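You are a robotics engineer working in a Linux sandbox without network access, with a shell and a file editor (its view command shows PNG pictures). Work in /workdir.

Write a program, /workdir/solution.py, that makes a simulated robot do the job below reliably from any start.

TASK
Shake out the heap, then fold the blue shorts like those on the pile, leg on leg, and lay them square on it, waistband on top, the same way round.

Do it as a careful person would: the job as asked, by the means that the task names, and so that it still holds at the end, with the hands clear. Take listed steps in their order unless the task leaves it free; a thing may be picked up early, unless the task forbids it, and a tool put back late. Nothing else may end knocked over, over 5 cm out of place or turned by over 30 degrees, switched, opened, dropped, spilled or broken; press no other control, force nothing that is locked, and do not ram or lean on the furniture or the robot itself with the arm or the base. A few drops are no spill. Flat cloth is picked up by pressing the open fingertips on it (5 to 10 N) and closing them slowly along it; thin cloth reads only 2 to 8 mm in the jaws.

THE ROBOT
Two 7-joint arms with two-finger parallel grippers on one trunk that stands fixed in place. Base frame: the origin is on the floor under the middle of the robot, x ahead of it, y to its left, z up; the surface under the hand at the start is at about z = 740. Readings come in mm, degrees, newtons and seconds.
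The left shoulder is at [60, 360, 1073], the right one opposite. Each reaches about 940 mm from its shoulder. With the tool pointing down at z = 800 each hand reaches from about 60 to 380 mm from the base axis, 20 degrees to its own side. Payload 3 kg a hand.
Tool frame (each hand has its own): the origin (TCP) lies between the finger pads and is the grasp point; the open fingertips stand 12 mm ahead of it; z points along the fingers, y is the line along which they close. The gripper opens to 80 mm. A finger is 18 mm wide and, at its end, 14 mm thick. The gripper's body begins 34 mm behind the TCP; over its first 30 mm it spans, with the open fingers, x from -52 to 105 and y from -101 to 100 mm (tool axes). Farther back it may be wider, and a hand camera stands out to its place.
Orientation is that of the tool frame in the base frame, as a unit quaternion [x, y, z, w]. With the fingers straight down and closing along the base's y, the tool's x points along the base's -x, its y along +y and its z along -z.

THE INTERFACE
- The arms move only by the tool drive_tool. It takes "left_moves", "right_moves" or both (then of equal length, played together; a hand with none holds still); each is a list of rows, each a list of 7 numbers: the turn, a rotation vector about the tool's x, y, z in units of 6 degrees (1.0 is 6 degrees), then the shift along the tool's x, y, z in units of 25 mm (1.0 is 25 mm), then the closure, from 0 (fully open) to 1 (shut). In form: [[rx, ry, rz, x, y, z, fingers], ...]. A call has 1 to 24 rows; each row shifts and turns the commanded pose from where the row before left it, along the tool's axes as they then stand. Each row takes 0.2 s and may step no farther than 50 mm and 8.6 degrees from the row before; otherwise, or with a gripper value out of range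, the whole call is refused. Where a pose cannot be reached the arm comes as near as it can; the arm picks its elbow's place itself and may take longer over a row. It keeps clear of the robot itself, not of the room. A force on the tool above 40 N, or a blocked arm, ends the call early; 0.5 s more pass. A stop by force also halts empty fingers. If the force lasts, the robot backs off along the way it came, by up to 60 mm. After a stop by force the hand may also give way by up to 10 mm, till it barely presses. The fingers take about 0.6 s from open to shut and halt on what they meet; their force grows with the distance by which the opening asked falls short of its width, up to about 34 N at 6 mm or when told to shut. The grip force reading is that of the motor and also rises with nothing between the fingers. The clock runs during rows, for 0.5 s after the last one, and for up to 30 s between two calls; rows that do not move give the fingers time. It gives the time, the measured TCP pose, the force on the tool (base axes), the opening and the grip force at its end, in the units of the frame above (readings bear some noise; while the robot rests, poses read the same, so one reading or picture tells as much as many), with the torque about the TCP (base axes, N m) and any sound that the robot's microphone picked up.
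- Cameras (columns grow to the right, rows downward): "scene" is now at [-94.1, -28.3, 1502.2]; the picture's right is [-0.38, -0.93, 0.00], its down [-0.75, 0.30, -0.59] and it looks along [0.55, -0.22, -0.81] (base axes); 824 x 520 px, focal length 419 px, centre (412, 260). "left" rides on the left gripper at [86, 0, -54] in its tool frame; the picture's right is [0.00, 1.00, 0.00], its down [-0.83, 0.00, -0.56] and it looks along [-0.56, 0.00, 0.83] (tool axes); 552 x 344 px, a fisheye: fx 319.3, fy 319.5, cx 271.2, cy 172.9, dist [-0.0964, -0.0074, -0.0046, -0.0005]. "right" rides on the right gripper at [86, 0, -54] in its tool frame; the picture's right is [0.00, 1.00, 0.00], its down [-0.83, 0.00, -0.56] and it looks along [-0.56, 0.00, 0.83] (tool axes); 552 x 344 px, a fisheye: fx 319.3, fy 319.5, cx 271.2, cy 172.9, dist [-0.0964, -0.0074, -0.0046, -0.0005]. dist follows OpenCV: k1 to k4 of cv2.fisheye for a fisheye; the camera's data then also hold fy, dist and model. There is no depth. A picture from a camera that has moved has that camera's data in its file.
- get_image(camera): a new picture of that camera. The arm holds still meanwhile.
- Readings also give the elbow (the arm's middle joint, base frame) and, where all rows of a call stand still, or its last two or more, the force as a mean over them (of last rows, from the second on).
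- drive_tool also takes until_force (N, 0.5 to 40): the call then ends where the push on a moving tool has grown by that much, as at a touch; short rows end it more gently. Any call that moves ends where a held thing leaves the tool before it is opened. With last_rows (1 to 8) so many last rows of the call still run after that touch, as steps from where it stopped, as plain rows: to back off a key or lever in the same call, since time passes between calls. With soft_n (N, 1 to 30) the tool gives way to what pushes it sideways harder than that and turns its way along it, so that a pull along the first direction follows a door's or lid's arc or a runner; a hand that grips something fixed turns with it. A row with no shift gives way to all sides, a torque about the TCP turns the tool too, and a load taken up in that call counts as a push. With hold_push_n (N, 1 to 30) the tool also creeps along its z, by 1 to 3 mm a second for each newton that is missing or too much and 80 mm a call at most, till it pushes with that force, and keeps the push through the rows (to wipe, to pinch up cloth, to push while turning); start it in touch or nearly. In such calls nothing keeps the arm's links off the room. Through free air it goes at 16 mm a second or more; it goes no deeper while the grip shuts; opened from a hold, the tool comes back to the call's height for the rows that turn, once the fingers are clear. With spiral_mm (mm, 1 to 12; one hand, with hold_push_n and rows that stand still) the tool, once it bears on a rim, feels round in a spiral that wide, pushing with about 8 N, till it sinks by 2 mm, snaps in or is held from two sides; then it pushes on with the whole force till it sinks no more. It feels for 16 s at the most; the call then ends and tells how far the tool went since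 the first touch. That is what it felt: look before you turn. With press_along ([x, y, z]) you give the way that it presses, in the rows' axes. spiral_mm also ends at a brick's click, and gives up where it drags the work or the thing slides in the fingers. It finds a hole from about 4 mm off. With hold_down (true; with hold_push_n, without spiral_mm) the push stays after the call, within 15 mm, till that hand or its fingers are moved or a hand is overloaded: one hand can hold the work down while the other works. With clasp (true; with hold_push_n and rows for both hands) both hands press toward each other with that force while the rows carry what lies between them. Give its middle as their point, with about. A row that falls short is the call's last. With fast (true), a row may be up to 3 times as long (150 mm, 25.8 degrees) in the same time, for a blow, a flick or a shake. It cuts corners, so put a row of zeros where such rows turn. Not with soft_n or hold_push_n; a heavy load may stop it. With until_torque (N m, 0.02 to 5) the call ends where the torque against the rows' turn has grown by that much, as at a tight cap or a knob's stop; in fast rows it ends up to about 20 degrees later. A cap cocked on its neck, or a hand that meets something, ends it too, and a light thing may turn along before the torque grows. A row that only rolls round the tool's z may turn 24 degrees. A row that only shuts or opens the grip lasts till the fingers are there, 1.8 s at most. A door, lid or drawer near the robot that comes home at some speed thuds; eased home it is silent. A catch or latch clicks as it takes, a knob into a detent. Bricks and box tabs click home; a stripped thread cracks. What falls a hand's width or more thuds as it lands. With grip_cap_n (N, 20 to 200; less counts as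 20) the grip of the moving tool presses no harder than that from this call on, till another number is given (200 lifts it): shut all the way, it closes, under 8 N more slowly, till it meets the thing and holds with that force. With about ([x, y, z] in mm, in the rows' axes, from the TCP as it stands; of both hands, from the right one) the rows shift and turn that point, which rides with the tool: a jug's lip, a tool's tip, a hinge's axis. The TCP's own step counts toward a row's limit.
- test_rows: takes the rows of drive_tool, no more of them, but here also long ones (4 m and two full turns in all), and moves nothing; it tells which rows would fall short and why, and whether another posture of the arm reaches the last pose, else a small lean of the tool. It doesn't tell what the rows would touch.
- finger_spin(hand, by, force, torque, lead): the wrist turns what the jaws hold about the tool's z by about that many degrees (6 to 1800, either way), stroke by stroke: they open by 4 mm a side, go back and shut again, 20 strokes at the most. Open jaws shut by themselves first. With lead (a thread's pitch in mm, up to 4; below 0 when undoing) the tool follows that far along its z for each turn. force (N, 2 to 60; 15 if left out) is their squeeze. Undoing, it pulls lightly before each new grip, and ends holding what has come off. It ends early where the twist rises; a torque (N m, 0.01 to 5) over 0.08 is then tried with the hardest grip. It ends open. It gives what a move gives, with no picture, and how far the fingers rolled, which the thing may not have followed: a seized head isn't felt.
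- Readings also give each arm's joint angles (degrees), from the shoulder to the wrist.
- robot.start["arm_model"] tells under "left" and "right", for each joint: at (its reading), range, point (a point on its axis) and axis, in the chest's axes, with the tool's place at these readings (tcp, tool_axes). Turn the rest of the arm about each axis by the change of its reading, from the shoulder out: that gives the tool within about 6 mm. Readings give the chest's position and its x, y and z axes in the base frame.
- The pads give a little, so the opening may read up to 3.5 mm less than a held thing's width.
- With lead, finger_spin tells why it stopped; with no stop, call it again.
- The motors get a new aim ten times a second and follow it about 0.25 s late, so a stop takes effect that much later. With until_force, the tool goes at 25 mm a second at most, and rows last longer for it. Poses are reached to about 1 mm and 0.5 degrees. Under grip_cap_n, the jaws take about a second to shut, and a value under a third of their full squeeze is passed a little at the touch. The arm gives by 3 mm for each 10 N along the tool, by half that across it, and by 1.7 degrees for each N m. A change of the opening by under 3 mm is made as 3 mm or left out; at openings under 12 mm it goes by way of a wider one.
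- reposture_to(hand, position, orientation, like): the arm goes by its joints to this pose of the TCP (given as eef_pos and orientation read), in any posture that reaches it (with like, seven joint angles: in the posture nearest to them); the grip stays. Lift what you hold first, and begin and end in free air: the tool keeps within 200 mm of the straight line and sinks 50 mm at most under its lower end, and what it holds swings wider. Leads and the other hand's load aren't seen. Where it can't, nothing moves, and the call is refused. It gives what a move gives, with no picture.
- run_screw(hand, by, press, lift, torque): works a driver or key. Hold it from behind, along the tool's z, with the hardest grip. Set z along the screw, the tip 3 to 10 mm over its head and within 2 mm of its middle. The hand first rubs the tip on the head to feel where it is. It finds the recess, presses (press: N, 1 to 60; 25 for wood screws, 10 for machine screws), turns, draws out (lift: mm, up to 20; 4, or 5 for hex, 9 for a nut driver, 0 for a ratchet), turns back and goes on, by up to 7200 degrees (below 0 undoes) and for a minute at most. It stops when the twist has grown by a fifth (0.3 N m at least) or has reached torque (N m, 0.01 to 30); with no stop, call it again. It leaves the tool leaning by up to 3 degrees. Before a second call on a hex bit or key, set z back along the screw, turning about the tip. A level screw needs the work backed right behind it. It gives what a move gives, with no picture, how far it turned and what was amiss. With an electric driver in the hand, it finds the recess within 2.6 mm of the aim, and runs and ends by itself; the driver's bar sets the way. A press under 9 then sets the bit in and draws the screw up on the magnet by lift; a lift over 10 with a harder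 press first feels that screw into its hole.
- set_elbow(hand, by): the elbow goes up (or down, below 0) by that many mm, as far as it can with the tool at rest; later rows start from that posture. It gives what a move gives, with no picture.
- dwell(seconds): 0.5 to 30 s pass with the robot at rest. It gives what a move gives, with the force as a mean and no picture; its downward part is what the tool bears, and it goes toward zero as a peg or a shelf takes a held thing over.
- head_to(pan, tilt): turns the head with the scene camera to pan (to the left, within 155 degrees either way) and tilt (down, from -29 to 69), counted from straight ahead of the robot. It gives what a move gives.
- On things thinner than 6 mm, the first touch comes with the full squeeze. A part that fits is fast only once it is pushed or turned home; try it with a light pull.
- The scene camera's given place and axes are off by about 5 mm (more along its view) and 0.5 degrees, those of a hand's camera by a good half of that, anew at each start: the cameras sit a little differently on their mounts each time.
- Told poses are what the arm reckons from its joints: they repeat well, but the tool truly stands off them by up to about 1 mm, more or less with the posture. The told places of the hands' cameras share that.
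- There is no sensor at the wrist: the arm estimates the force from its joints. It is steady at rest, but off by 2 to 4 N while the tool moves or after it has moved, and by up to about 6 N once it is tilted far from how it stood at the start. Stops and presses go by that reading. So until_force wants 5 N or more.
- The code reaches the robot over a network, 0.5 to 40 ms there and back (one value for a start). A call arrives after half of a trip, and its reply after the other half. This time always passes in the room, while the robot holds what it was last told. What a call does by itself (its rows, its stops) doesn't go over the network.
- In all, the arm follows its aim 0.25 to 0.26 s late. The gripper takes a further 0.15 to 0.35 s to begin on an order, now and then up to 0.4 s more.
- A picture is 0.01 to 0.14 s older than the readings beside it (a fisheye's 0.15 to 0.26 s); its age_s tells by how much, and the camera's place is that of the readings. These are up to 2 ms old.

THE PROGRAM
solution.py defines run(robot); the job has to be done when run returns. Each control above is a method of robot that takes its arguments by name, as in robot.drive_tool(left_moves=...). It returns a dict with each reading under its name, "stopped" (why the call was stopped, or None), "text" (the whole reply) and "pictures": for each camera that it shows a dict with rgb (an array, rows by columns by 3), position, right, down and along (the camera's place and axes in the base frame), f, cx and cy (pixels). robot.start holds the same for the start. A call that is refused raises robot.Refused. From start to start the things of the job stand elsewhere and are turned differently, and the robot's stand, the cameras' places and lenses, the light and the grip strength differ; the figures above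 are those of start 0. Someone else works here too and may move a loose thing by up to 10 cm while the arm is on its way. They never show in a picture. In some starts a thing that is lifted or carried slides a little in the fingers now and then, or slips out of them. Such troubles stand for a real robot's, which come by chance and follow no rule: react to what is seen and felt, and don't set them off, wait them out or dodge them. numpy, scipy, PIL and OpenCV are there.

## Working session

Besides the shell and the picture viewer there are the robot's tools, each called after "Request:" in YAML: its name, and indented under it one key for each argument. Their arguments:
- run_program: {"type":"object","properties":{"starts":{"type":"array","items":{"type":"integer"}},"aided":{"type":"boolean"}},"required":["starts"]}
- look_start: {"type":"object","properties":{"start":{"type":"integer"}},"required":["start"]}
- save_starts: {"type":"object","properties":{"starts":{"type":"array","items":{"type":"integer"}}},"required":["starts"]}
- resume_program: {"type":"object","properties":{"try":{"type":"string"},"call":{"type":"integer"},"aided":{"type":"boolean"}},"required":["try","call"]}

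Start 0 reads:
clock: 0.0
left_eef_pos: [408.8, 36.8, 1061.4]
left_orientation: [0.0, 1.0, -0.001, 0.0]
left_ft_force: [0.0, 0.0, 0.0]
left_wrist_torque: [0.0, 0.0, 0.0]
left_width: 80.0
left_grip_force: 0.0
left_joint angles: [33.9, -11.8, 8.6, 133.2, 2.1, 58.5, 41.2]
left_elbow: [65.8, 341.0, 1399.2]
right_eef_pos: [434.5, -357.7, 1052.9]
right_orientation: [0.0, 1.0, -0.001, -0.001]
right_ft_force: [0.0, 0.0, 0.0]
right_wrist_torque: [0.0, 0.0, 0.0]
right_width: 80.0
right_grip_force: 0.0
right_joint angles: [-0.9, -29.6, 1.2, 150.8, 0.6, 58.9, -0.1]
right_elbow: [-25.0, -356.9, 1387.9]
chest position: [0.0, 0.2, 1072.9]
chest axes: [[1.0, 0.0, 0.0], [0.0, 1.0, 0.0], [0.0, 0.0, 1.0]]
head pan, tilt: [-22.1, 53.8]
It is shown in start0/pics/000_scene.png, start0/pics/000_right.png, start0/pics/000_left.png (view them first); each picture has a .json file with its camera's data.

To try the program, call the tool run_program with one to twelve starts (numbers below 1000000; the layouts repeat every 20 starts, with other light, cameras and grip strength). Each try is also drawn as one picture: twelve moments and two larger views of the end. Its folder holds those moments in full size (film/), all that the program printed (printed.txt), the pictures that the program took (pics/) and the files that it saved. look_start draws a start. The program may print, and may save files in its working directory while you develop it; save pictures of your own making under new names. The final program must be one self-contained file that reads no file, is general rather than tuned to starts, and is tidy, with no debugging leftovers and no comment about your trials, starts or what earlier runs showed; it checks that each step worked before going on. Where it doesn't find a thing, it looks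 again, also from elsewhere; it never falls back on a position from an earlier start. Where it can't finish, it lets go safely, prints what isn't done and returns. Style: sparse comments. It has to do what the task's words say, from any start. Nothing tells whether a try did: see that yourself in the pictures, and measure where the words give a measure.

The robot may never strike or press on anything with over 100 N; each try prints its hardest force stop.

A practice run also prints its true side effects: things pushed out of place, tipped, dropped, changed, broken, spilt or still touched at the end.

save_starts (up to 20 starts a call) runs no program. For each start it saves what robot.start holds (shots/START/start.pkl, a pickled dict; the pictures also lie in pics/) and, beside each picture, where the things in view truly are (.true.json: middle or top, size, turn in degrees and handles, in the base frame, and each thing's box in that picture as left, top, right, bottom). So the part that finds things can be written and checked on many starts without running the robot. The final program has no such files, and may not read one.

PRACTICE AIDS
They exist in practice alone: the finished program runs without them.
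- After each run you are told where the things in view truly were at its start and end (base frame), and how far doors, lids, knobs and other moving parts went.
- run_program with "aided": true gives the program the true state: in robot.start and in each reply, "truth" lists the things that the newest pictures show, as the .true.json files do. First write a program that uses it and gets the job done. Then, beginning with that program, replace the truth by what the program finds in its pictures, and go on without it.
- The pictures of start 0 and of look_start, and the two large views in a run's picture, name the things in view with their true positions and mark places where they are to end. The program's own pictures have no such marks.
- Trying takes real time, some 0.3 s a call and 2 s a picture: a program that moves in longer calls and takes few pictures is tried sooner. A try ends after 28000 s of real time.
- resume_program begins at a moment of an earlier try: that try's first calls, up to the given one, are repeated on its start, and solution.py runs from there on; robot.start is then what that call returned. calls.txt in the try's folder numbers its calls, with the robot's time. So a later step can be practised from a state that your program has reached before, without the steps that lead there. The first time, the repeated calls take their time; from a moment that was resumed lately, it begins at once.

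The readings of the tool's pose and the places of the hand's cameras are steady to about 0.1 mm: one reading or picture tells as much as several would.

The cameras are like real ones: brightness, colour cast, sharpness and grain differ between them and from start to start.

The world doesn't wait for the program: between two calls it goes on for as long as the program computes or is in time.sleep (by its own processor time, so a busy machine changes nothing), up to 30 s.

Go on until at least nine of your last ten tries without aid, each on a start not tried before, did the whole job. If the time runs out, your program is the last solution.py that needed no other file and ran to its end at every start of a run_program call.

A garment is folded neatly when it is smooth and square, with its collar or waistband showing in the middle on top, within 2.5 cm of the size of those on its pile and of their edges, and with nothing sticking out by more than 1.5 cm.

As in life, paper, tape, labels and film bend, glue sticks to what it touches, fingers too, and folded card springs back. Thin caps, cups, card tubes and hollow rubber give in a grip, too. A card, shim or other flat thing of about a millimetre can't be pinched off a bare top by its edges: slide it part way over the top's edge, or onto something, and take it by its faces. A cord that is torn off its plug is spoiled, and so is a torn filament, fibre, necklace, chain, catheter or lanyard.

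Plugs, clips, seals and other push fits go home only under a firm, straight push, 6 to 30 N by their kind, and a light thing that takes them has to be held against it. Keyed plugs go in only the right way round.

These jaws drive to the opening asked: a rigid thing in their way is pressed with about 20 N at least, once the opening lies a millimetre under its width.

```bash
cd /workdir; ls -laR . | head -50; cat start0/pics/*.json; nproc; free -g; python3 -V; pip list 2>/dev/null
```

```text
.:
total 16
drwxr-xr-x  4 agent agent 4096 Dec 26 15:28 .
drwxr-xr-x 22 root  root  4096 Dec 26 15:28 ..
drwxr-xr-x  2 agent agent 4096 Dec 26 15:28 pics
drwxr-xr-x  3 agent agent 4096 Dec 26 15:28 start0

./pics:
total 8
drwxr-xr-x 2 agent agent 4096 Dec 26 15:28 .
drwxr-xr-x 4 agent agent 4096 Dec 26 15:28 ..

./start0:
total 12
drwxr-xr-x 3 agent agent 4096 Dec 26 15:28 .
drwxr-xr-x 4 agent agent 4096 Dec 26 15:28 ..
drwxr-xr-x 2 agent agent 4096 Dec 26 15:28 pics

./start0/pics:
total 1140
drwxr-xr-x 2 agent agent   4096 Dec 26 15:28 .
drwxr-xr-x 3 agent agent   4096 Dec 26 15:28 ..
-rw-r--r-- 1 agent agent    272 Jan  1  1970 000_left.json
-rw-r--r-- 1 agent agent 240465 Jan  1  1970 000_left.png
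-rw-r--r-- 1 agent agent    275 Jan  1  1970 000_right.json
-rw-r--r-- 1 agent agent 267480 Jan  1  1970 000_right.png
-rw-r--r-- 1 agent agent    195 Jan  1  1970 000_scene.json
-rw-r--r-- 1 agent agent 631747 Jan  1  1970 000_scene.png
{"position": [322.3, 35.7, 1116.3], "right": [-0.0014, 1.0, -0.0017], "down": [0.8277, 0.002, 0.5612], "along": [0.5612, -0.0006, -0.8277], "f": 319.3, "cx": 271.2, "cy": 172.9, "fy": 319.5, "dist": [-0.0964, -0.0074, -0.0046, -0.0005], "model": "fisheye", "age_s": 0.165}{"position": [348.8, -357.2, 1107.1], "right": [-0.0012, 1.0, -0.0025], "down": [0.8279, 0.0024, 0.5609], "along": [0.5609, -0.0013, -0.8279], "f": 319.3, "cx": 271.2, "cy": 172.9, "fy": 319.5, "dist": [-0.0964, -0.0074, -0.0046, -0.0005], "model": "fisheye", "age_s": 0.253}{"position": [-94.1, -28.3, 1502.2], "right": [-0.376, -0.9266, 0.0], "down": [-0.7478, 0.3034, -0.5905], "along": [0.5472, -0.222, -0.8071], "f": 419.3, "cx": 412.0, "cy": 260.0, "age_s": 0.026}2
               total        used        free      shared  buff/cache   available
Mem:               3           0           3           0           0           3
Swap:              0           0           0
Python 3.13.15
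```

View /workdir/start0/pics/000_scene.png

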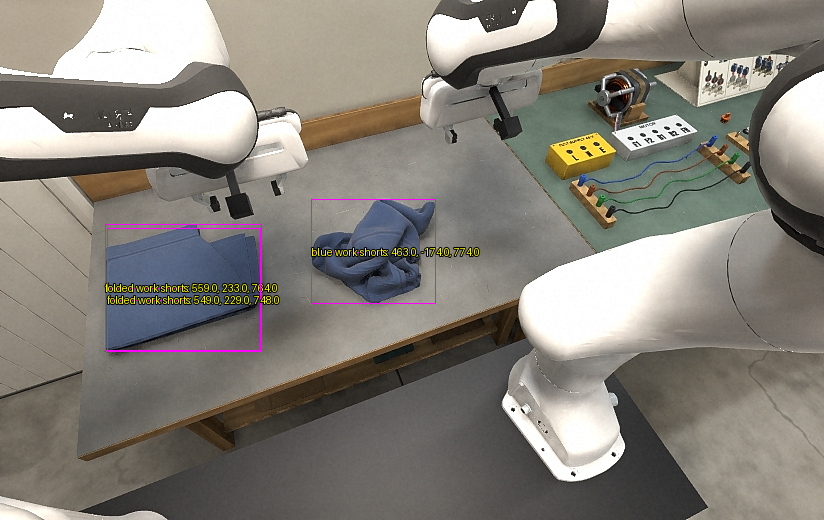

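View /workdir/start0/pics/000_right.png

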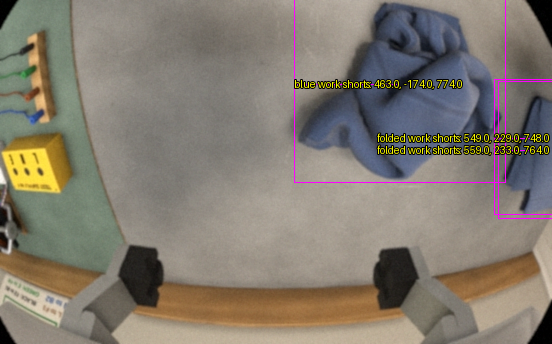

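View /workdir/start0/pics/000_left.png

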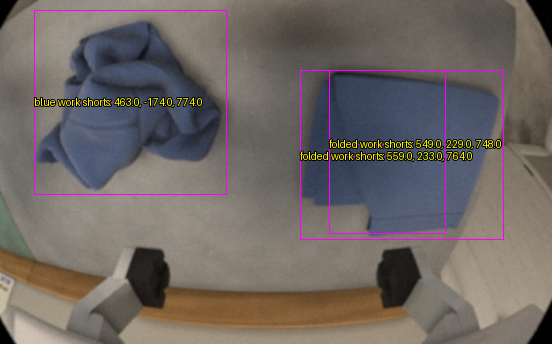

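Request:
save_starts:
  starts: [0,1,2,3,4,5,6,7,8,9,10,11,12,13,14,15,16,17,18,19]

```text
shots/0: start.pkl, pics/000_scene.true.json, pics/000_right.true.json, pics/000_left.true.json
shots/1: start.pkl, pics/000_scene.true.json, pics/000_right.true.json, pics/000_left.true.json
shots/2: start.pkl, pics/000_scene.true.json, pics/000_right.true.json, pics/000_left.true.json
shots/3: start.pkl, pics/000_scene.true.json, pics/000_right.true.json, pics/000_left.true.json
shots/4: start.pkl, pics/000_scene.true.json, pics/000_right.true.json, pics/000_left.true.json
shots/5: start.pkl, pics/000_scene.true.json, pics/000_right.true.json, pics/000_left.true.json
shots/6: start.pkl, pics/000_scene.true.json, pics/000_right.true.json, pics/000_left.true.json
shots/7: start.pkl, pics/000_scene.true.json, pics/000_right.true.json, pics/000_left.true.json
shots/8: start.pkl, pics/000_scene.true.json, pics/000_right.true.json, pics/000_left.true.json
shots/9: start.pkl, pics/000_scene.true.json, pics/000_right.true.json, pics/000_left.true.json
shots/10: start.pkl, pics/000_scene.true.json, pics/000_right.true.json, pics/000_left.true.json
shots/11: start.pkl, pics/000_scene.true.json, pics/000_right.true.json, pics/000_left.true.json
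shots/12: start.pkl, pics/000_scene.true.json, pics/000_right.true.json, pics/000_left.true.json
shots/13: start.pkl, pics/000_scene.true.json, pics/000_right.true.json, pics/000_left.true.json
shots/14: start.pkl, pics/000_scene.true.json, pics/000_right.true.json, pics/000_left.true.json
shots/15: start.pkl, pics/000_scene.true.json, pics/000_right.true.json, pics/000_left.true.json
shots/16: start.pkl, pics/000_scene.true.json, pics/000_right.true.json, pics/000_left.true.json
shots/17: start.pkl, pics/000_scene.true.json, pics/000_right.true.json, pics/000_left.true.json
shots/18: start.pkl, pics/000_scene.true.json, pics/000_right.true.json, pics/000_left.true.json
shots/19: start.pkl, pics/000_scene.true.json, pics/000_right.true.json, pics/000_left.true.json
```

```bash
cd /workdir; python3 -c "
import numpy, scipy, cv2, PIL
print(numpy.__version__, scipy.__version__, cv2.__version__, PIL.__version__)
"; python3 -c "import matplotlib" ; python3 -c "import mujoco"; python3 -c "import torch"; python3 -c "import sklearn"; python3 -c "import numba"; which gcc g++ cc clang
```

```text
2.3.5 1.16.1 4.12.0 12.3.0Traceback (most recent call last):
  File "<string>", line 1, in <module>
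    import matplotlib
ModuleNotFoundError: No module named 'matplotlib'
Traceback (most recent call last):
  File "<string>", line 1, in <module>
    import torch
ModuleNotFoundError: No module named 'torch'
Traceback (most recent call last):
  File "<string>", line 1, in <module>
    import sklearn
ModuleNotFoundError: No module named 'sklearn'
Traceback (most recent call last):
  File "<string>", line 1, in <module>
    import numba
ModuleNotFoundError: No module named 'numba'
which: no gcc in (/usr/local/sbin:/usr/local/bin:/usr/sbin:/usr/bin:/sbin:/bin)
which: no g++ in (/usr/local/sbin:/usr/local/bin:/usr/sbin:/usr/bin:/sbin:/bin)
which: no cc in (/usr/local/sbin:/usr/local/bin:/usr/sbin:/usr/bin:/sbin:/bin)
which: no clang in (/usr/local/sbin:/usr/local/bin:/usr/sbin:/usr/bin:/sbin:/bin)
```

```bash
cd /workdir; mkdir -p tmp; python3 - <<'E'
import pickle, cv2, numpy as np
ims=[]
for i in range(20):
    s=pickle.load(open(f'shots/{i}/start.pkl','rb'))
    im=s['pictures']['scene']['rgb'][:,:,::-1].copy()
    cv2.putText(im,str(i),(10,40),0,1.2,(0,0,255),3)
    ims.append(cv2.resize(im,(494,312),interpolation=cv2.INTER_AREA))
    p=s['pictures']['scene']
    print(i,s['left_eef_pos'],s['right_eef_pos'],s['head pan, tilt'],s['chest position'],p['position'],p['f'],p['rgb'].shape, s['arm_model']['left']['point'][0])
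g=np.vstack([np.hstack(ims[r*4:r*4+4]) for r in range(5)])
cv2.imwrite('tmp/all.png',g)
E
```

```text
0 [408.8, 36.8, 1061.4] [434.5, -357.7, 1052.9] [-22.1, 53.8] [0.0, 0.2, 1072.9] [ -94.1  -28.3 1502.2] 419.3 (520, 824, 3) [60.0, 360.0, 0.0]
1 [555.9, 31.8, 1058.7] [498.6, -399.4, 1046.4] [-14.1, 52.6] [0.0, 0.1, 1072.9] [ -89.6  -18.7 1503.9] 329.3 (520, 824, 3) [60.0, 360.0, 0.0]
2 [482.2, 52.8, 1001.9] [435.3, -451.8, 1056.9] [-8.7, 52.7] [0.0, 0.0, 1073.0] [ -88.3  -11.6 1503.7] 378.7 (520, 824, 3) [60.0, 360.0, 0.0]
3 [407.1, 53.5, 1061.8] [372.2, -381.7, 1014.5] [-17.8, 52.2] [-0.1, -0.1, 1073.0] [ -90.6  -23.6 1504.3] 400.4 (520, 824, 3) [60.0, 360.0, 0.0]
4 [483.4, -30.5, 1031.8] [463.5, -455.3, 1059.9] [-14.1, 52.3] [0.1, 0.1, 1073.0] [ -89.3  -18.8 1504.3] 400.1 (520, 824, 3) [60.0, 360.0, 0.0]
5 [482.0, 54.3, 1031.6] [380.3, -365.0, 1051.1] [-17.8, 52.0] [0.3, -0.2, 1073.1] [ -90.5  -23.7 1504.6] 422.4 (520, 824, 3) [60.0, 360.0, 0.0]
6 [483.3, 42.4, 1020.4] [479.4, -402.0, 1004.7] [-18.8, 52.9] [0.0, -0.0, 1073.1] [ -91.6  -24.7 1503.5] 332.6 (520, 824, 3) [60.0, 360.0, 0.0]
7 [406.5, 57.9, 1047.1] [526.1, -397.6, 1023.3] [-10.3, 53.0] [-0.0, 0.0, 1073.2] [ -88.9  -13.6 1503.3] 398.9 (520, 824, 3) [60.0, 360.0, 0.0]
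8 [483.9, -33.9, 1079.9] [381.4, -344.9, 1068.6] [-11.9, 52.0] [-0.1, 0.0, 1073.2] [ -88.3  -15.9 1504.7] 382.7 (520, 824, 3) [60.0, 360.0, 0.0]
9 [409.3, 36.1, 1070.5] [398.6, -347.9, 1080.6] [-17.4, 52.2] [0.1, -0.1, 1073.0] [ -90.4  -23.  1504.5] 349.4 (520, 824, 3) [60.0, 360.0, 0.0]
10 [557.2, 19.3, 1035.6] [399.4, -358.8, 1057.2] [-15.4, 51.9] [-0.0, -0.0, 1073.0] [ -89.3  -20.5 1504.9] 400.2 (520, 824, 3) [60.0, 360.0, 0.0]
11 [406.7, 56.4, 1097.9] [531.8, -454.5, 1044.3] [-12.1, 53.0] [-0.0, 0.1, 1072.9] [ -89.5  -16.  1503.3] 379.9 (520, 824, 3) [60.0, 360.0, 0.0]
12 [539.5, -19.9, 1079.7] [372.7, -394.4, 1031.3] [-14.5, 51.7] [-0.1, -0.2, 1073.1] [ -88.9  -19.4 1505. ] 320.2 (520, 824, 3) [60.0, 360.0, 0.0]
13 [669.4, 4.1, 1025.4] [503.8, -459.9, 1014.0] [-20.2, 53.5] [0.1, -0.0, 1073.0] [ -92.9  -26.1 1502.7] 336.5 (520, 824, 3) [60.0, 360.0, 0.0]
14 [573.8, 14.7, 1059.2] [444.6, -436.4, 1035.2] [-14.1, 52.1] [0.0, 0.1, 1073.1] [ -89.2  -18.8 1504.5] 328.9 (520, 824, 3) [60.0, 360.0, 0.0]
15 [408.8, 34.9, 1082.6] [470.5, -415.0, 1030.5] [-23.4, 53.4] [-0.0, -0.1, 1073.1] [ -94.4  -30.1 1502.8] 309.6 (520, 824, 3) [60.0, 360.0, 0.0]
16 [648.3, -38.0, 1017.4] [464.6, -426.4, 1044.8] [-20.8, 52.8] [0.1, 0.0, 1073.1] [ -92.4  -27.2 1503.7] 335.5 (520, 824, 3) [60.0, 360.0, 0.0]
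17 [483.7, 35.3, 1035.2] [416.9, -388.0, 1083.7] [-16.7, 52.5] [-0.2, 0.1, 1073.1] [ -90.4  -22.1 1504. ] 356.8 (520, 824, 3) [60.0, 360.0, 0.0]
18 [597.5, 5.1, 1103.9] [374.8, -370.3, 1065.6] [-21.6, 54.2] [-0.2, 0.0, 1073.0] [ -94.2  -27.6 1501.7] 388.7 (520, 824, 3) [60.0, 360.0, 0.0]
19 [483.7, 39.9, 1043.9] [366.4, -431.9, 1070.1] [-10.5, 52.4] [0.0, 0.2, 1073.0] [ -88.4  -14.1 1504.2] 400.6 (520, 824, 3) [60.0, 360.0, 0.0]
```

View /workdir/tmp/all.png

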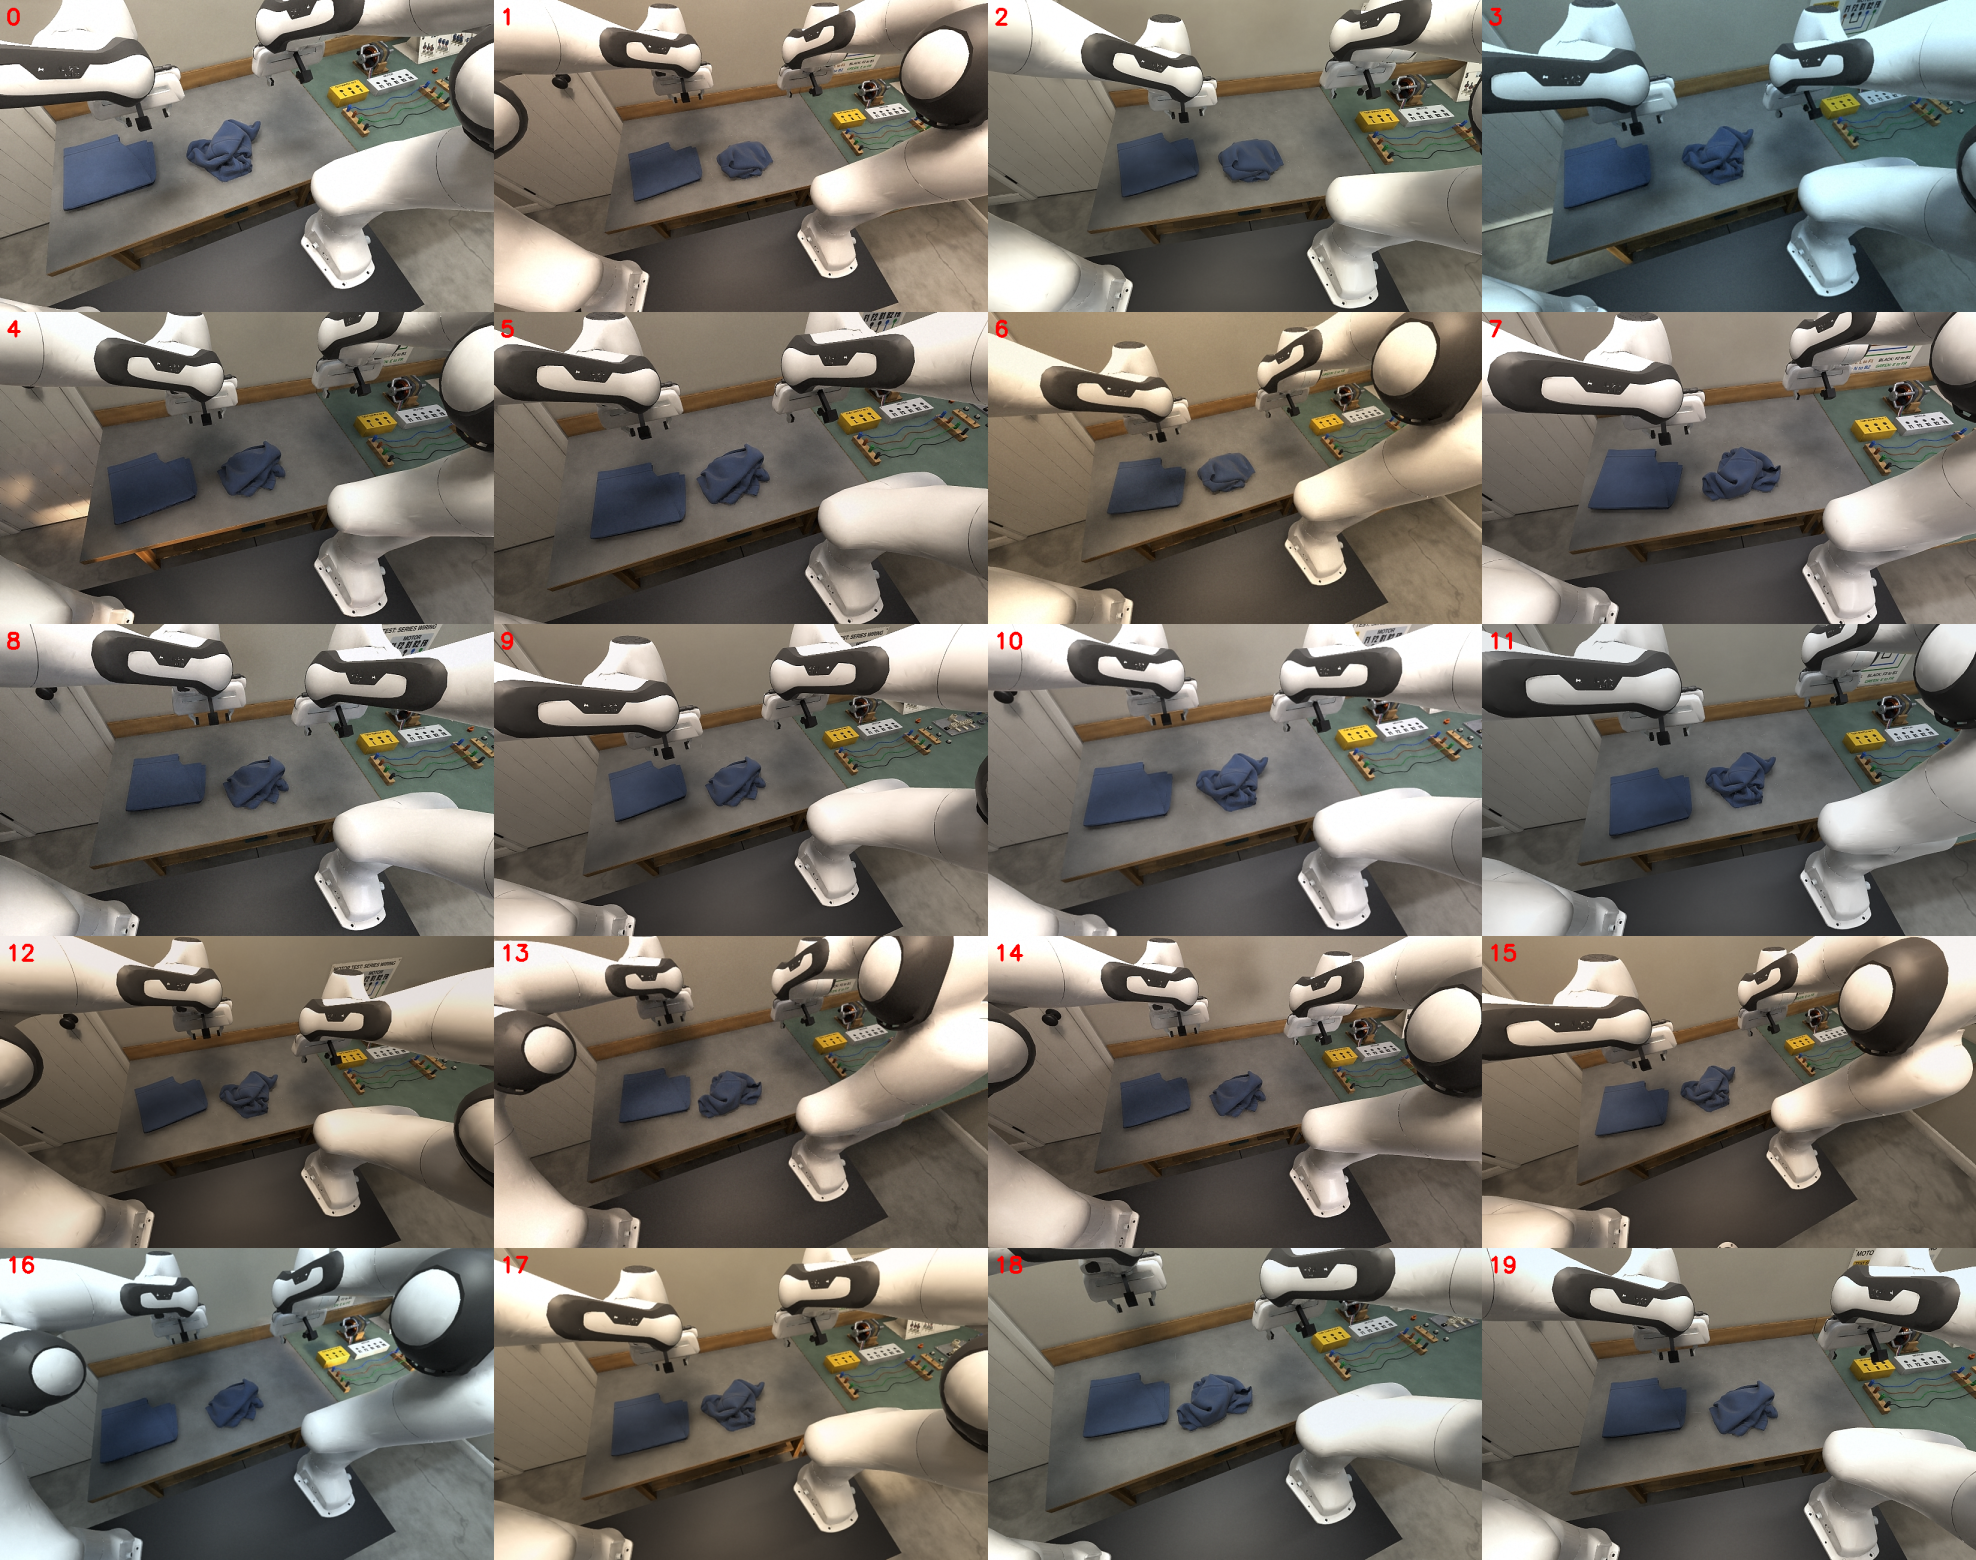

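```bash
cd /workdir; cat > tmp/util.py <<'E'
import pickle, cv2, numpy as np, json
def project(p, P):
    d=np.asarray(P,float)-np.asarray(p['position'])
    x,y,z=d@np.asarray(p['right']),d@np.asarray(p['down']),d@np.asarray(p['along'])
    if p.get('model')=='fisheye':
        r=np.hypot(x,y)+1e-9; t=np.arctan2(r,z); k=p['dist']
        td=t*(1+k[0]*t**2+k[1]*t**4+k[2]*t**6+k[3]*t**8)
        td=np.where(t>1.3,10,td)
        return np.stack([p['cx']+p['f']*td*x/r,p['cy']+p['fy']*td*y/r],-1)
    return np.stack([p['cx']+p['f']*x/z,p['cy']+p['f']*y/z],-1)
def ortho(p,z=740,x0=100,x1=950,y0=-750,y1=600,s=1.0,grid=True):
    xs=np.arange(x1,x0,-s); ys=np.arange(y1,y0,-s)
    X,Y=np.meshgrid(xs,ys,indexing='ij')
    uv=project(p,np.stack([X,Y,np.full_like(X,z)],-1)).astype(np.float32)
    im=cv2.remap(np.ascontiguousarray(p['rgb'][:,:,::-1]),uv[...,0],uv[...,1],cv2.INTER_CUBIC)
    if grid:
        for x in range(int(np.ceil(x0/100))*100,int(x1),100):
            r=int((x1-x)/s); cv2.line(im,(0,r),(12,r),(0,255,255),1); cv2.putText(im,str(x),(14,r+4),0,.4,(0,255,255),1)
            for y in range(int(np.ceil(y0/100))*100,int(y1),100):
                c=int((y1-y)/s); cv2.drawMarker(im,(c,r),(0,255,255),cv2.MARKER_CROSS,5,1)
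        for y in range(int(np.ceil(y0/100))*100,int(y1),100):
            c=int((y1-y)/s); cv2.putText(im,str(y),(c-12,12),0,.4,(0,255,255),1)
    return im
def start(i): return pickle.load(open(f'/workdir/shots/{i}/start.pkl','rb'))
def loadpic(fn):
    p=json.load(open(fn[:-4]+'.json')); p['rgb']=cv2.imread(fn)[:,:,::-1].copy()
    for k in ('position','right','down','along'): p[k]=np.array(p[k])
    return p
E
cd tmp; python3 - <<'E'
from util import *
cv2.imwrite('o.png',ortho(start(10)['pictures']['scene']))
s=start(5)
a=ortho(s['pictures']['scene'],772,280,700,-60,380,.6)
b=ortho(s['pictures']['left'],772,280,700,-60,380,.6)
cv2.imwrite('o2.png',cv2.convertScaleAbs(np.hstack([a,b]),alpha=1.8))
E
```

```text
(no output)
```

View /workdir/tmp/o.png

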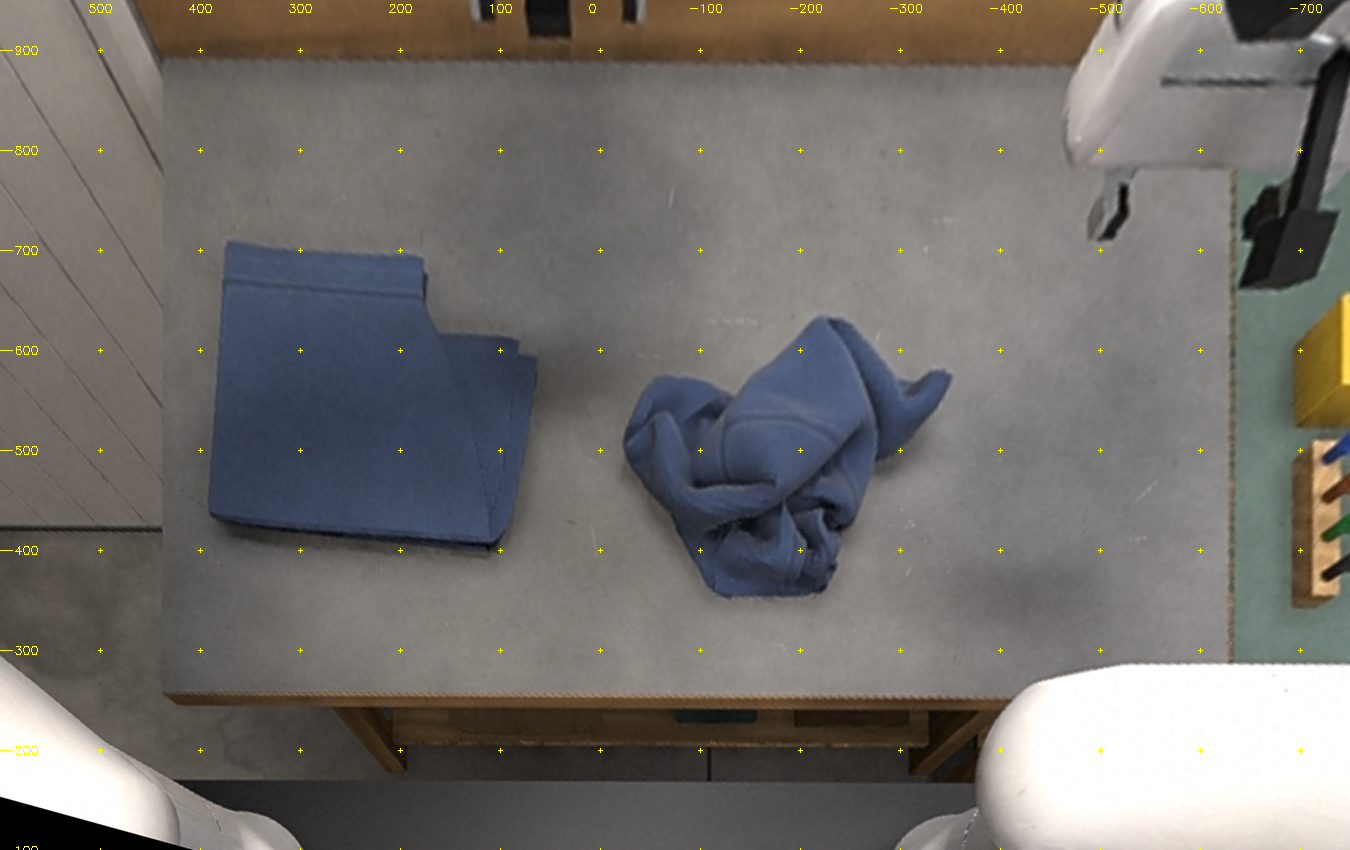

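View /workdir/tmp/o2.png

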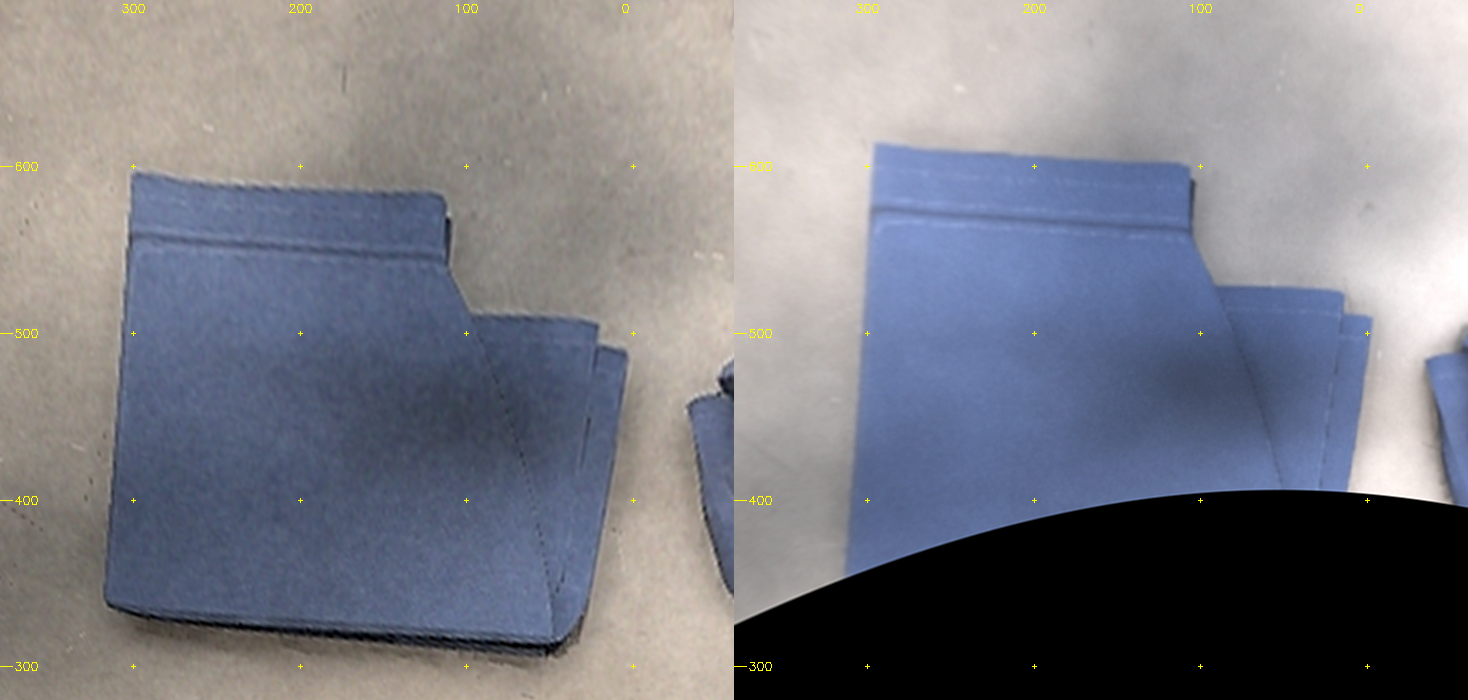

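Request:
look_start:
  start: 5

```text
clock: 0.0
left_eef_pos: [482.0, 54.3, 1031.6]
left_orientation: [0.0, 1.0, 0.0, 0.0]
left_ft_force: [0.0, 0.0, 0.0]
left_wrist_torque: [0.0, 0.0, 0.0]
left_width: 80.1
left_grip_force: 0.1
left_joint angles: [31.7, -2.0, 4.2, 127.0, 0.2, 55.0, 35.8]
left_elbow: [116.8, 316.9, 1392.0]
right_eef_pos: [380.3, -365.0, 1051.1]
right_orientation: [0.0, 1.0, -0.001, 0.0]
right_ft_force: [0.0, 0.0, 0.0]
right_wrist_torque: [0.0, 0.0, 0.0]
right_width: 80.1
right_grip_force: 0.0
right_joint angles: [-0.7, -41.1, -0.1, 159.0, -0.2, 62.1, -0.7]
right_elbow: [-84.8, -357.9, 1365.1]
chest position: [0.3, -0.2, 1073.1]
chest axes: [[1.0, 0.0, 0.0], [0.0, 1.0, 0.0], [0.0, 0.0, 1.0]]
head pan, tilt: [-17.8, 52.0]
pictures: runs/002_start5/pics/000_scene.png, runs/002_start5/pics/000_right.png, runs/002_start5/pics/000_left.png
```

View /workdir/runs/002_start5/pics/000_scene.png

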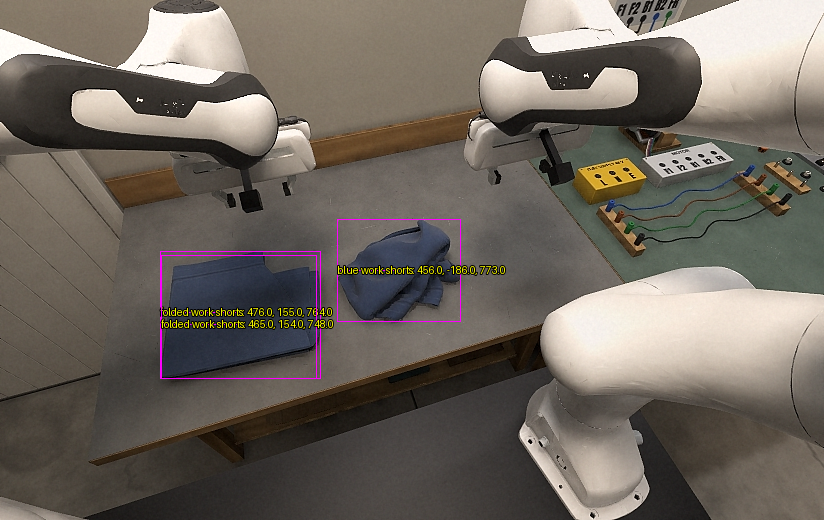

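```bash
cd /workdir; ls -R runs | head -30; cat shots/5/pics/000_left.true.json
```

```text
runs:
002_start5

runs/002_start5:
pics

runs/002_start5/pics:
000_left.json
000_left.png
000_right.json
000_right.png
000_scene.json
000_scene.png
{"time_s": 0.0, "things": [{"name": "blue work shorts", "centre": [456.0, -186.0, 773.0], "corners": [[375.0, -62.0, 743.0], [401.0, -291.0, 741.0], [549.0, -260.0, 774.0], [494.0, -37.0, 742.0]], "top_z": 855.0, "own_corners": [[502.0, -196.0, 741.0], [493.0, -67.0, 741.0], [388.0, -68.0, 745.0], [363.0, -216.0, 742.0]], "lies_open": 0.18, "neck": [436.0, -110.0, 741.0], "box": [-3, -48, 205, 149]}, {"name": "folded work shorts", "centre": [476.0, 155.0, 764.0], "size": [317.0, 278.0, 16.0], "yaw": -93.0, "tilt": 0, "foot_top_z": [756.0, 772.0], "box": [217, -65, 518, 179]}, {"name": "folded work shorts", "centre": [465.0, 154.0, 748.0], "size": [317.0, 278.0, 16.0], "yaw": -95.0, "tilt": 0, "foot_top_z": [737.0, 758.0]}]}
```

```bash
cd /workdir; mkdir -p dev; cat > dev/lib0.py <<'E'
import time
import numpy as np
import cv2
from scipy.spatial.transform import Rotation as Rot, Slerp

DOWN = np.array([[-1., 0, 0], [0, 1, 0], [0, 0, -1]])
HANDS = ("left", "right")

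def rz(a): return Rot.from_euler("z", a, degrees=True).as_matrix()
def ry(a): return Rot.from_euler("y", a, degrees=True).as_matrix()
def rx(a): return Rot.from_euler("x", a, degrees=True).as_matrix()
def down(yaw=0): return rz(yaw) @ DOWN

class Bot:
    def __init__(self, robot):
        self.robot = robot
        self.r = robot.start
        self.grip = {h: float(np.clip(1 - self.r[h + "_width"] / 80, 0, 1)) for h in HANDS}
        for h in HANDS:
            if self.grip[h] > .7: self.grip[h] = 1.
            if self.grip[h] < .03: self.grip[h] = 0.
        self.t0 = time.time()
    def pose(self, h):
        return np.array(self.r[h + "_eef_pos"], float), Rot.from_quat(self.r[h + "_orientation"]).as_matrix()
    def log(self, tag=""):
        r = self.r
        print(f"[{tag}] t={r['clock']:.1f} real={time.time()-self.t0:.0f} stop={r['stopped']}")
        for h in HANDS:
            print("   ", h, r[h + "_eef_pos"], "F", r[h + "_ft_force"], "w", r[h + "_width"], "g", r[h + "_grip_force"], "q", r[h + "_joint angles"])
        for t in r.get("truth", []) or []:
            if isinstance(t, dict) and t.get("name", "").startswith("blue"): print("    truth", t)
    def play(self, tracks, **kw):
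        """tracks: hand -> list of (p, R, closure), one for each row"""
        n = len(next(iter(tracks.values())))
        for i in range(0, n, 24):
            args = {}
            for h, tr in tracks.items():
                p, R = self.pose(h)
                rows = []
                for q, S, c in tr[i:i + 24]:
                    rows.append([*(Rot.from_matrix(R.T @ S).as_rotvec(degrees=True) / 6), *(R.T @ (q - p) / 25), float(c)])
                    p, R = q, S
                args[h + "_moves"] = [[float(v) for v in r] for r in rows]
                self.grip[h] = rows[-1][6]
            self.r = self.robot.drive_tool(**args, **kw)
            if self.r["stopped"]: break
        return self.r
    def go(self, step=40, turn=7.5, hold=0, **kw):
        """hand=[(p, R, c), ...] waypoints; None keeps"""
        ways = {h: kw.pop(h) for h in HANDS if h in kw}
        ways = {h: (w if isinstance(w, list) else [w]) for h, w in ways.items()}
        cur = {h: (*self.pose(h), self.grip[h]) for h in ways}
        tracks = {h: [] for h in ways}
        for k in range(max(len(w) for w in ways.values())):
            nxt, n = {}, 1
            for h, w in ways.items():
                t = tuple(w[min(k, len(w) - 1)]) + (None, None)
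                nxt[h] = (cur[h][0] if t[0] is None else np.array(t[0], float), cur[h][1] if t[1] is None else t[1], cur[h][2] if t[2] is None else t[2])
                a = np.degrees(Rot.from_matrix(cur[h][1].T @ nxt[h][1]).magnitude())
                n = max(n, int(np.ceil(np.linalg.norm(nxt[h][0] - cur[h][0]) / step)), int(np.ceil(a / turn)))
            for h in ways:
                rv = Rot.from_matrix(cur[h][1].T @ nxt[h][1]).as_rotvec()
                for i in range(1, n + 1):
                    u = i / n
                    tracks[h].append((cur[h][0] + u * (nxt[h][0] - cur[h][0]), cur[h][1] @ Rot.from_rotvec(u * rv).as_matrix(), cur[h][2] + u * (nxt[h][2] - cur[h][2])))
            cur = nxt
        for h in ways: tracks[h] += [tracks[h][-1]] * hold
        return self.play(tracks, **kw)
    def jaws(self, n, hands, c, **kw):
        tr = {}
        for h in hands:
            p, R = self.pose(h)
            tr[h] = [(p, R, self.grip[h] + (c - self.grip[h]) * (i + 1) / n) for i in range(n)] + [(p, R, c)] * 2
        return self.play(tr, **kw)
    def pic(self, cam):
        r = self.robot.get_image(camera=cam)
        self.last_truth = r.get("truth")
        return r["pictures"][cam]
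E
cat > dev/e1.py <<'E'
def run(robot):
    b = Bot(robot)
    print(robot.start.get("truth"))
    b.log("start")
    b.go(left=([400, 350, 1100], down(0)), right=([470, -180, 900], down(0)))
    b.log("over")
    print(b.r["text"]); print(b.r.keys(), b.r["pictures"].keys())
    b.go(right=([470, -180, 745],), until_force=6)
    b.log("touch")
    b.jaws(6, ["right"], 1)
    b.log("shut")
    b.go(right=([550, -250, 1350],))
    b.log("up")
    b.pic("scene")
    b.log("pic")
    print(b.last_truth)
    b.r = robot.dwell(seconds=2)
    b.log("dwell")
    b.r = robot.head_to(pan=-20, tilt=35)
    b.log("head")
    b.pic("scene")
    b.log("pic")
E
cat dev/lib0.py dev/e1.py > solution.py
```

```text
(no output)
```

Request:
run_program:
  starts: [0]
  aided: true

```text
start 0: the program ran to its end; ended at 24 s after 8 calls; force stops 0; side effects: shorts is still touched; picture: runs/003_start0/film.png
truly, at the start (base frame, mm): blue work shorts middle [463.0, -174.0, 774.0], its own corners (two of the hem, then the upper outer ends) [[484.0, -218.0, 741.0], [495.0, -106.0, 741.0], [501.0, -96.0, 766.0], [501.0, -213.0, 762.0]], the middle of its top edge [462.0, -91.0, 784.0], 18% lying open; folded work shorts middle [559.0, 233.0, 764.0], turned -88.0 degrees; folded work shorts middle [549.0, 229.0, 748.0], turned -90.0 degrees
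truly, at the end (base frame, mm): blue work shorts middle [537.0, -252.0, 1174.0], its own corners (two of the hem, then the upper outer ends) [[546.0, -211.0, 931.0], [483.0, -218.0, 938.0], [558.0, -232.0, 1239.0], [609.0, -247.0, 1179.0]], the middle of its top edge [526.0, -220.0, 1278.0], 13% lying open; folded work shorts middle [559.0, 233.0, 764.0], turned -88.0 degrees; folded work shorts middle [549.0, 229.0, 748.0], turned -90.0 degrees
: [539.0, -257.0, 1174.0], 'corners': [[463.0, -156.0, 1063.0], [516.0, -378.0, 1033.0], [663.0, -317.0, 1189.0], [518.0, -146.0, 1156.0]], 'top_z': 1367.0, 'own_corners': [[554.0, -232.0, 929.0], [490.0, -229.0, 936.0], [559.0, -235.0, 1237.0], [614.0, -249.0, 1180.0]], 'lies_open': 0.13, 'neck': [527.0, -221.0, 1277.0]}, {'name': 'folded work shorts', 'centre': [559.0, 233.0, 764.0], 'size': [317.0, 278.0, 16.0], 'yaw': -88.0, 'tilt': 0, 'foot_top_z': [756.0, 772.0]}, {'name': 'folded work shorts', 'centre': [549.0, 229.0, 748.0], 'size': [317.0, 278.0, 16.0], 'yaw': -90.0, 'tilt': 0, 'foot_top_z': [737.0, 758.0]}]
[dwell] t=23.1 real=144 stop=None
    left [399.8, 349.8, 1100.3] F [1.5, 2.5, 0.3] w 80.0 g 0.1 q [18.0, -40.5, -14.1, 150.3, -9.7, 69.5, 10.6]
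    right [551.5, -252.2, 1348.7] F [-0.4, -0.5, -1.5] w 6.5 g 9.2 q [2.2, -4.6, 9.4, 82.5, 0.8, 102.1, 11.8]
    truth {'name': 'blue work shorts', 'centre': [536.0, -250.0, 1174.0], 'corners': [[449.0, -151.0, 1068.0], [524.0, -365.0, 1028.0], [650.0, -311.0, 1181.0], [500.0, -138.0, 1148.0]], 'top_z': 1368.0, 'own_corners': [[543.0, -206.0, 932.0], [480.0, -215.0, 939.0], [558.0, -231.0, 1239.0], [605.0, -237.0, 1179.0]], 'lies_open': 0.13, 'neck': [526.0, -220.0, 1279.0]}
[head] t=24.4 real=151 stop=None
    left [399.8, 349.8, 1100.3] F [1.2, 2.4, 0.3] w 80.0 g 0.1 q [18.0, -40.5, -14.1, 150.3, -9.7, 69.5, 10.6]
    right [551.5, -252.2, 1348.7] F [-0.4, -0.5, -1.7] w 6.5 g 8.9 q [2.2, -4.6, 9.4, 82.5, 0.8, 102.1, 11.8]
    truth {'name': 'blue work shorts', 'centre': [537.0, -252.0, 1174.0], 'corners': [[451.0, -152.0, 1067.0], [525.0, -366.0, 1029.0], [657.0, -307.0, 1189.0], [501.0, -139.0, 1148.0]], 'top_z': 1368.0, 'own_corners': [[546.0, -211.0, 931.0], [483.0, -217.0, 938.0], [558.0, -231.0, 1239.0], [609.0, -247.0, 1179.0]], 'lies_open': 0.13, 'neck': [526.0, -220.0, 1278.0]}
[pic] t=24.4 real=153 stop=None
    left [399.8, 349.8, 1100.3] F [1.2, 2.4, 0.3] w 80.0 g 0.1 q [18.0, -40.5, -14.1, 150.3, -9.7, 69.5, 10.6]
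    right [551.5, -252.2, 1348.7] F [-0.4, -0.5, -1.7] w 6.5 g 8.9 q [2.2, -4.6, 9.4, 82.5, 0.8, 102.1, 11.8]
    truth {'name': 'blue work shorts', 'centre': [537.0, -252.0, 1174.0], 'corners': [[451.0, -152.0, 1067.0], [525.0, -366.0, 1029.0], [657.0, -307.0, 1189.0], [501.0, -139.0, 1148.0]], 'top_z': 1368.0, 'own_corners': [[546.0, -211.0, 931.0], [483.0, -217.0, 938.0], [558.0, -231.0, 1239.0], [609.0, -247.0, 1179.0]], 'lies_open': 0.13, 'neck': [526.0, -220.0, 1278.0]}
```

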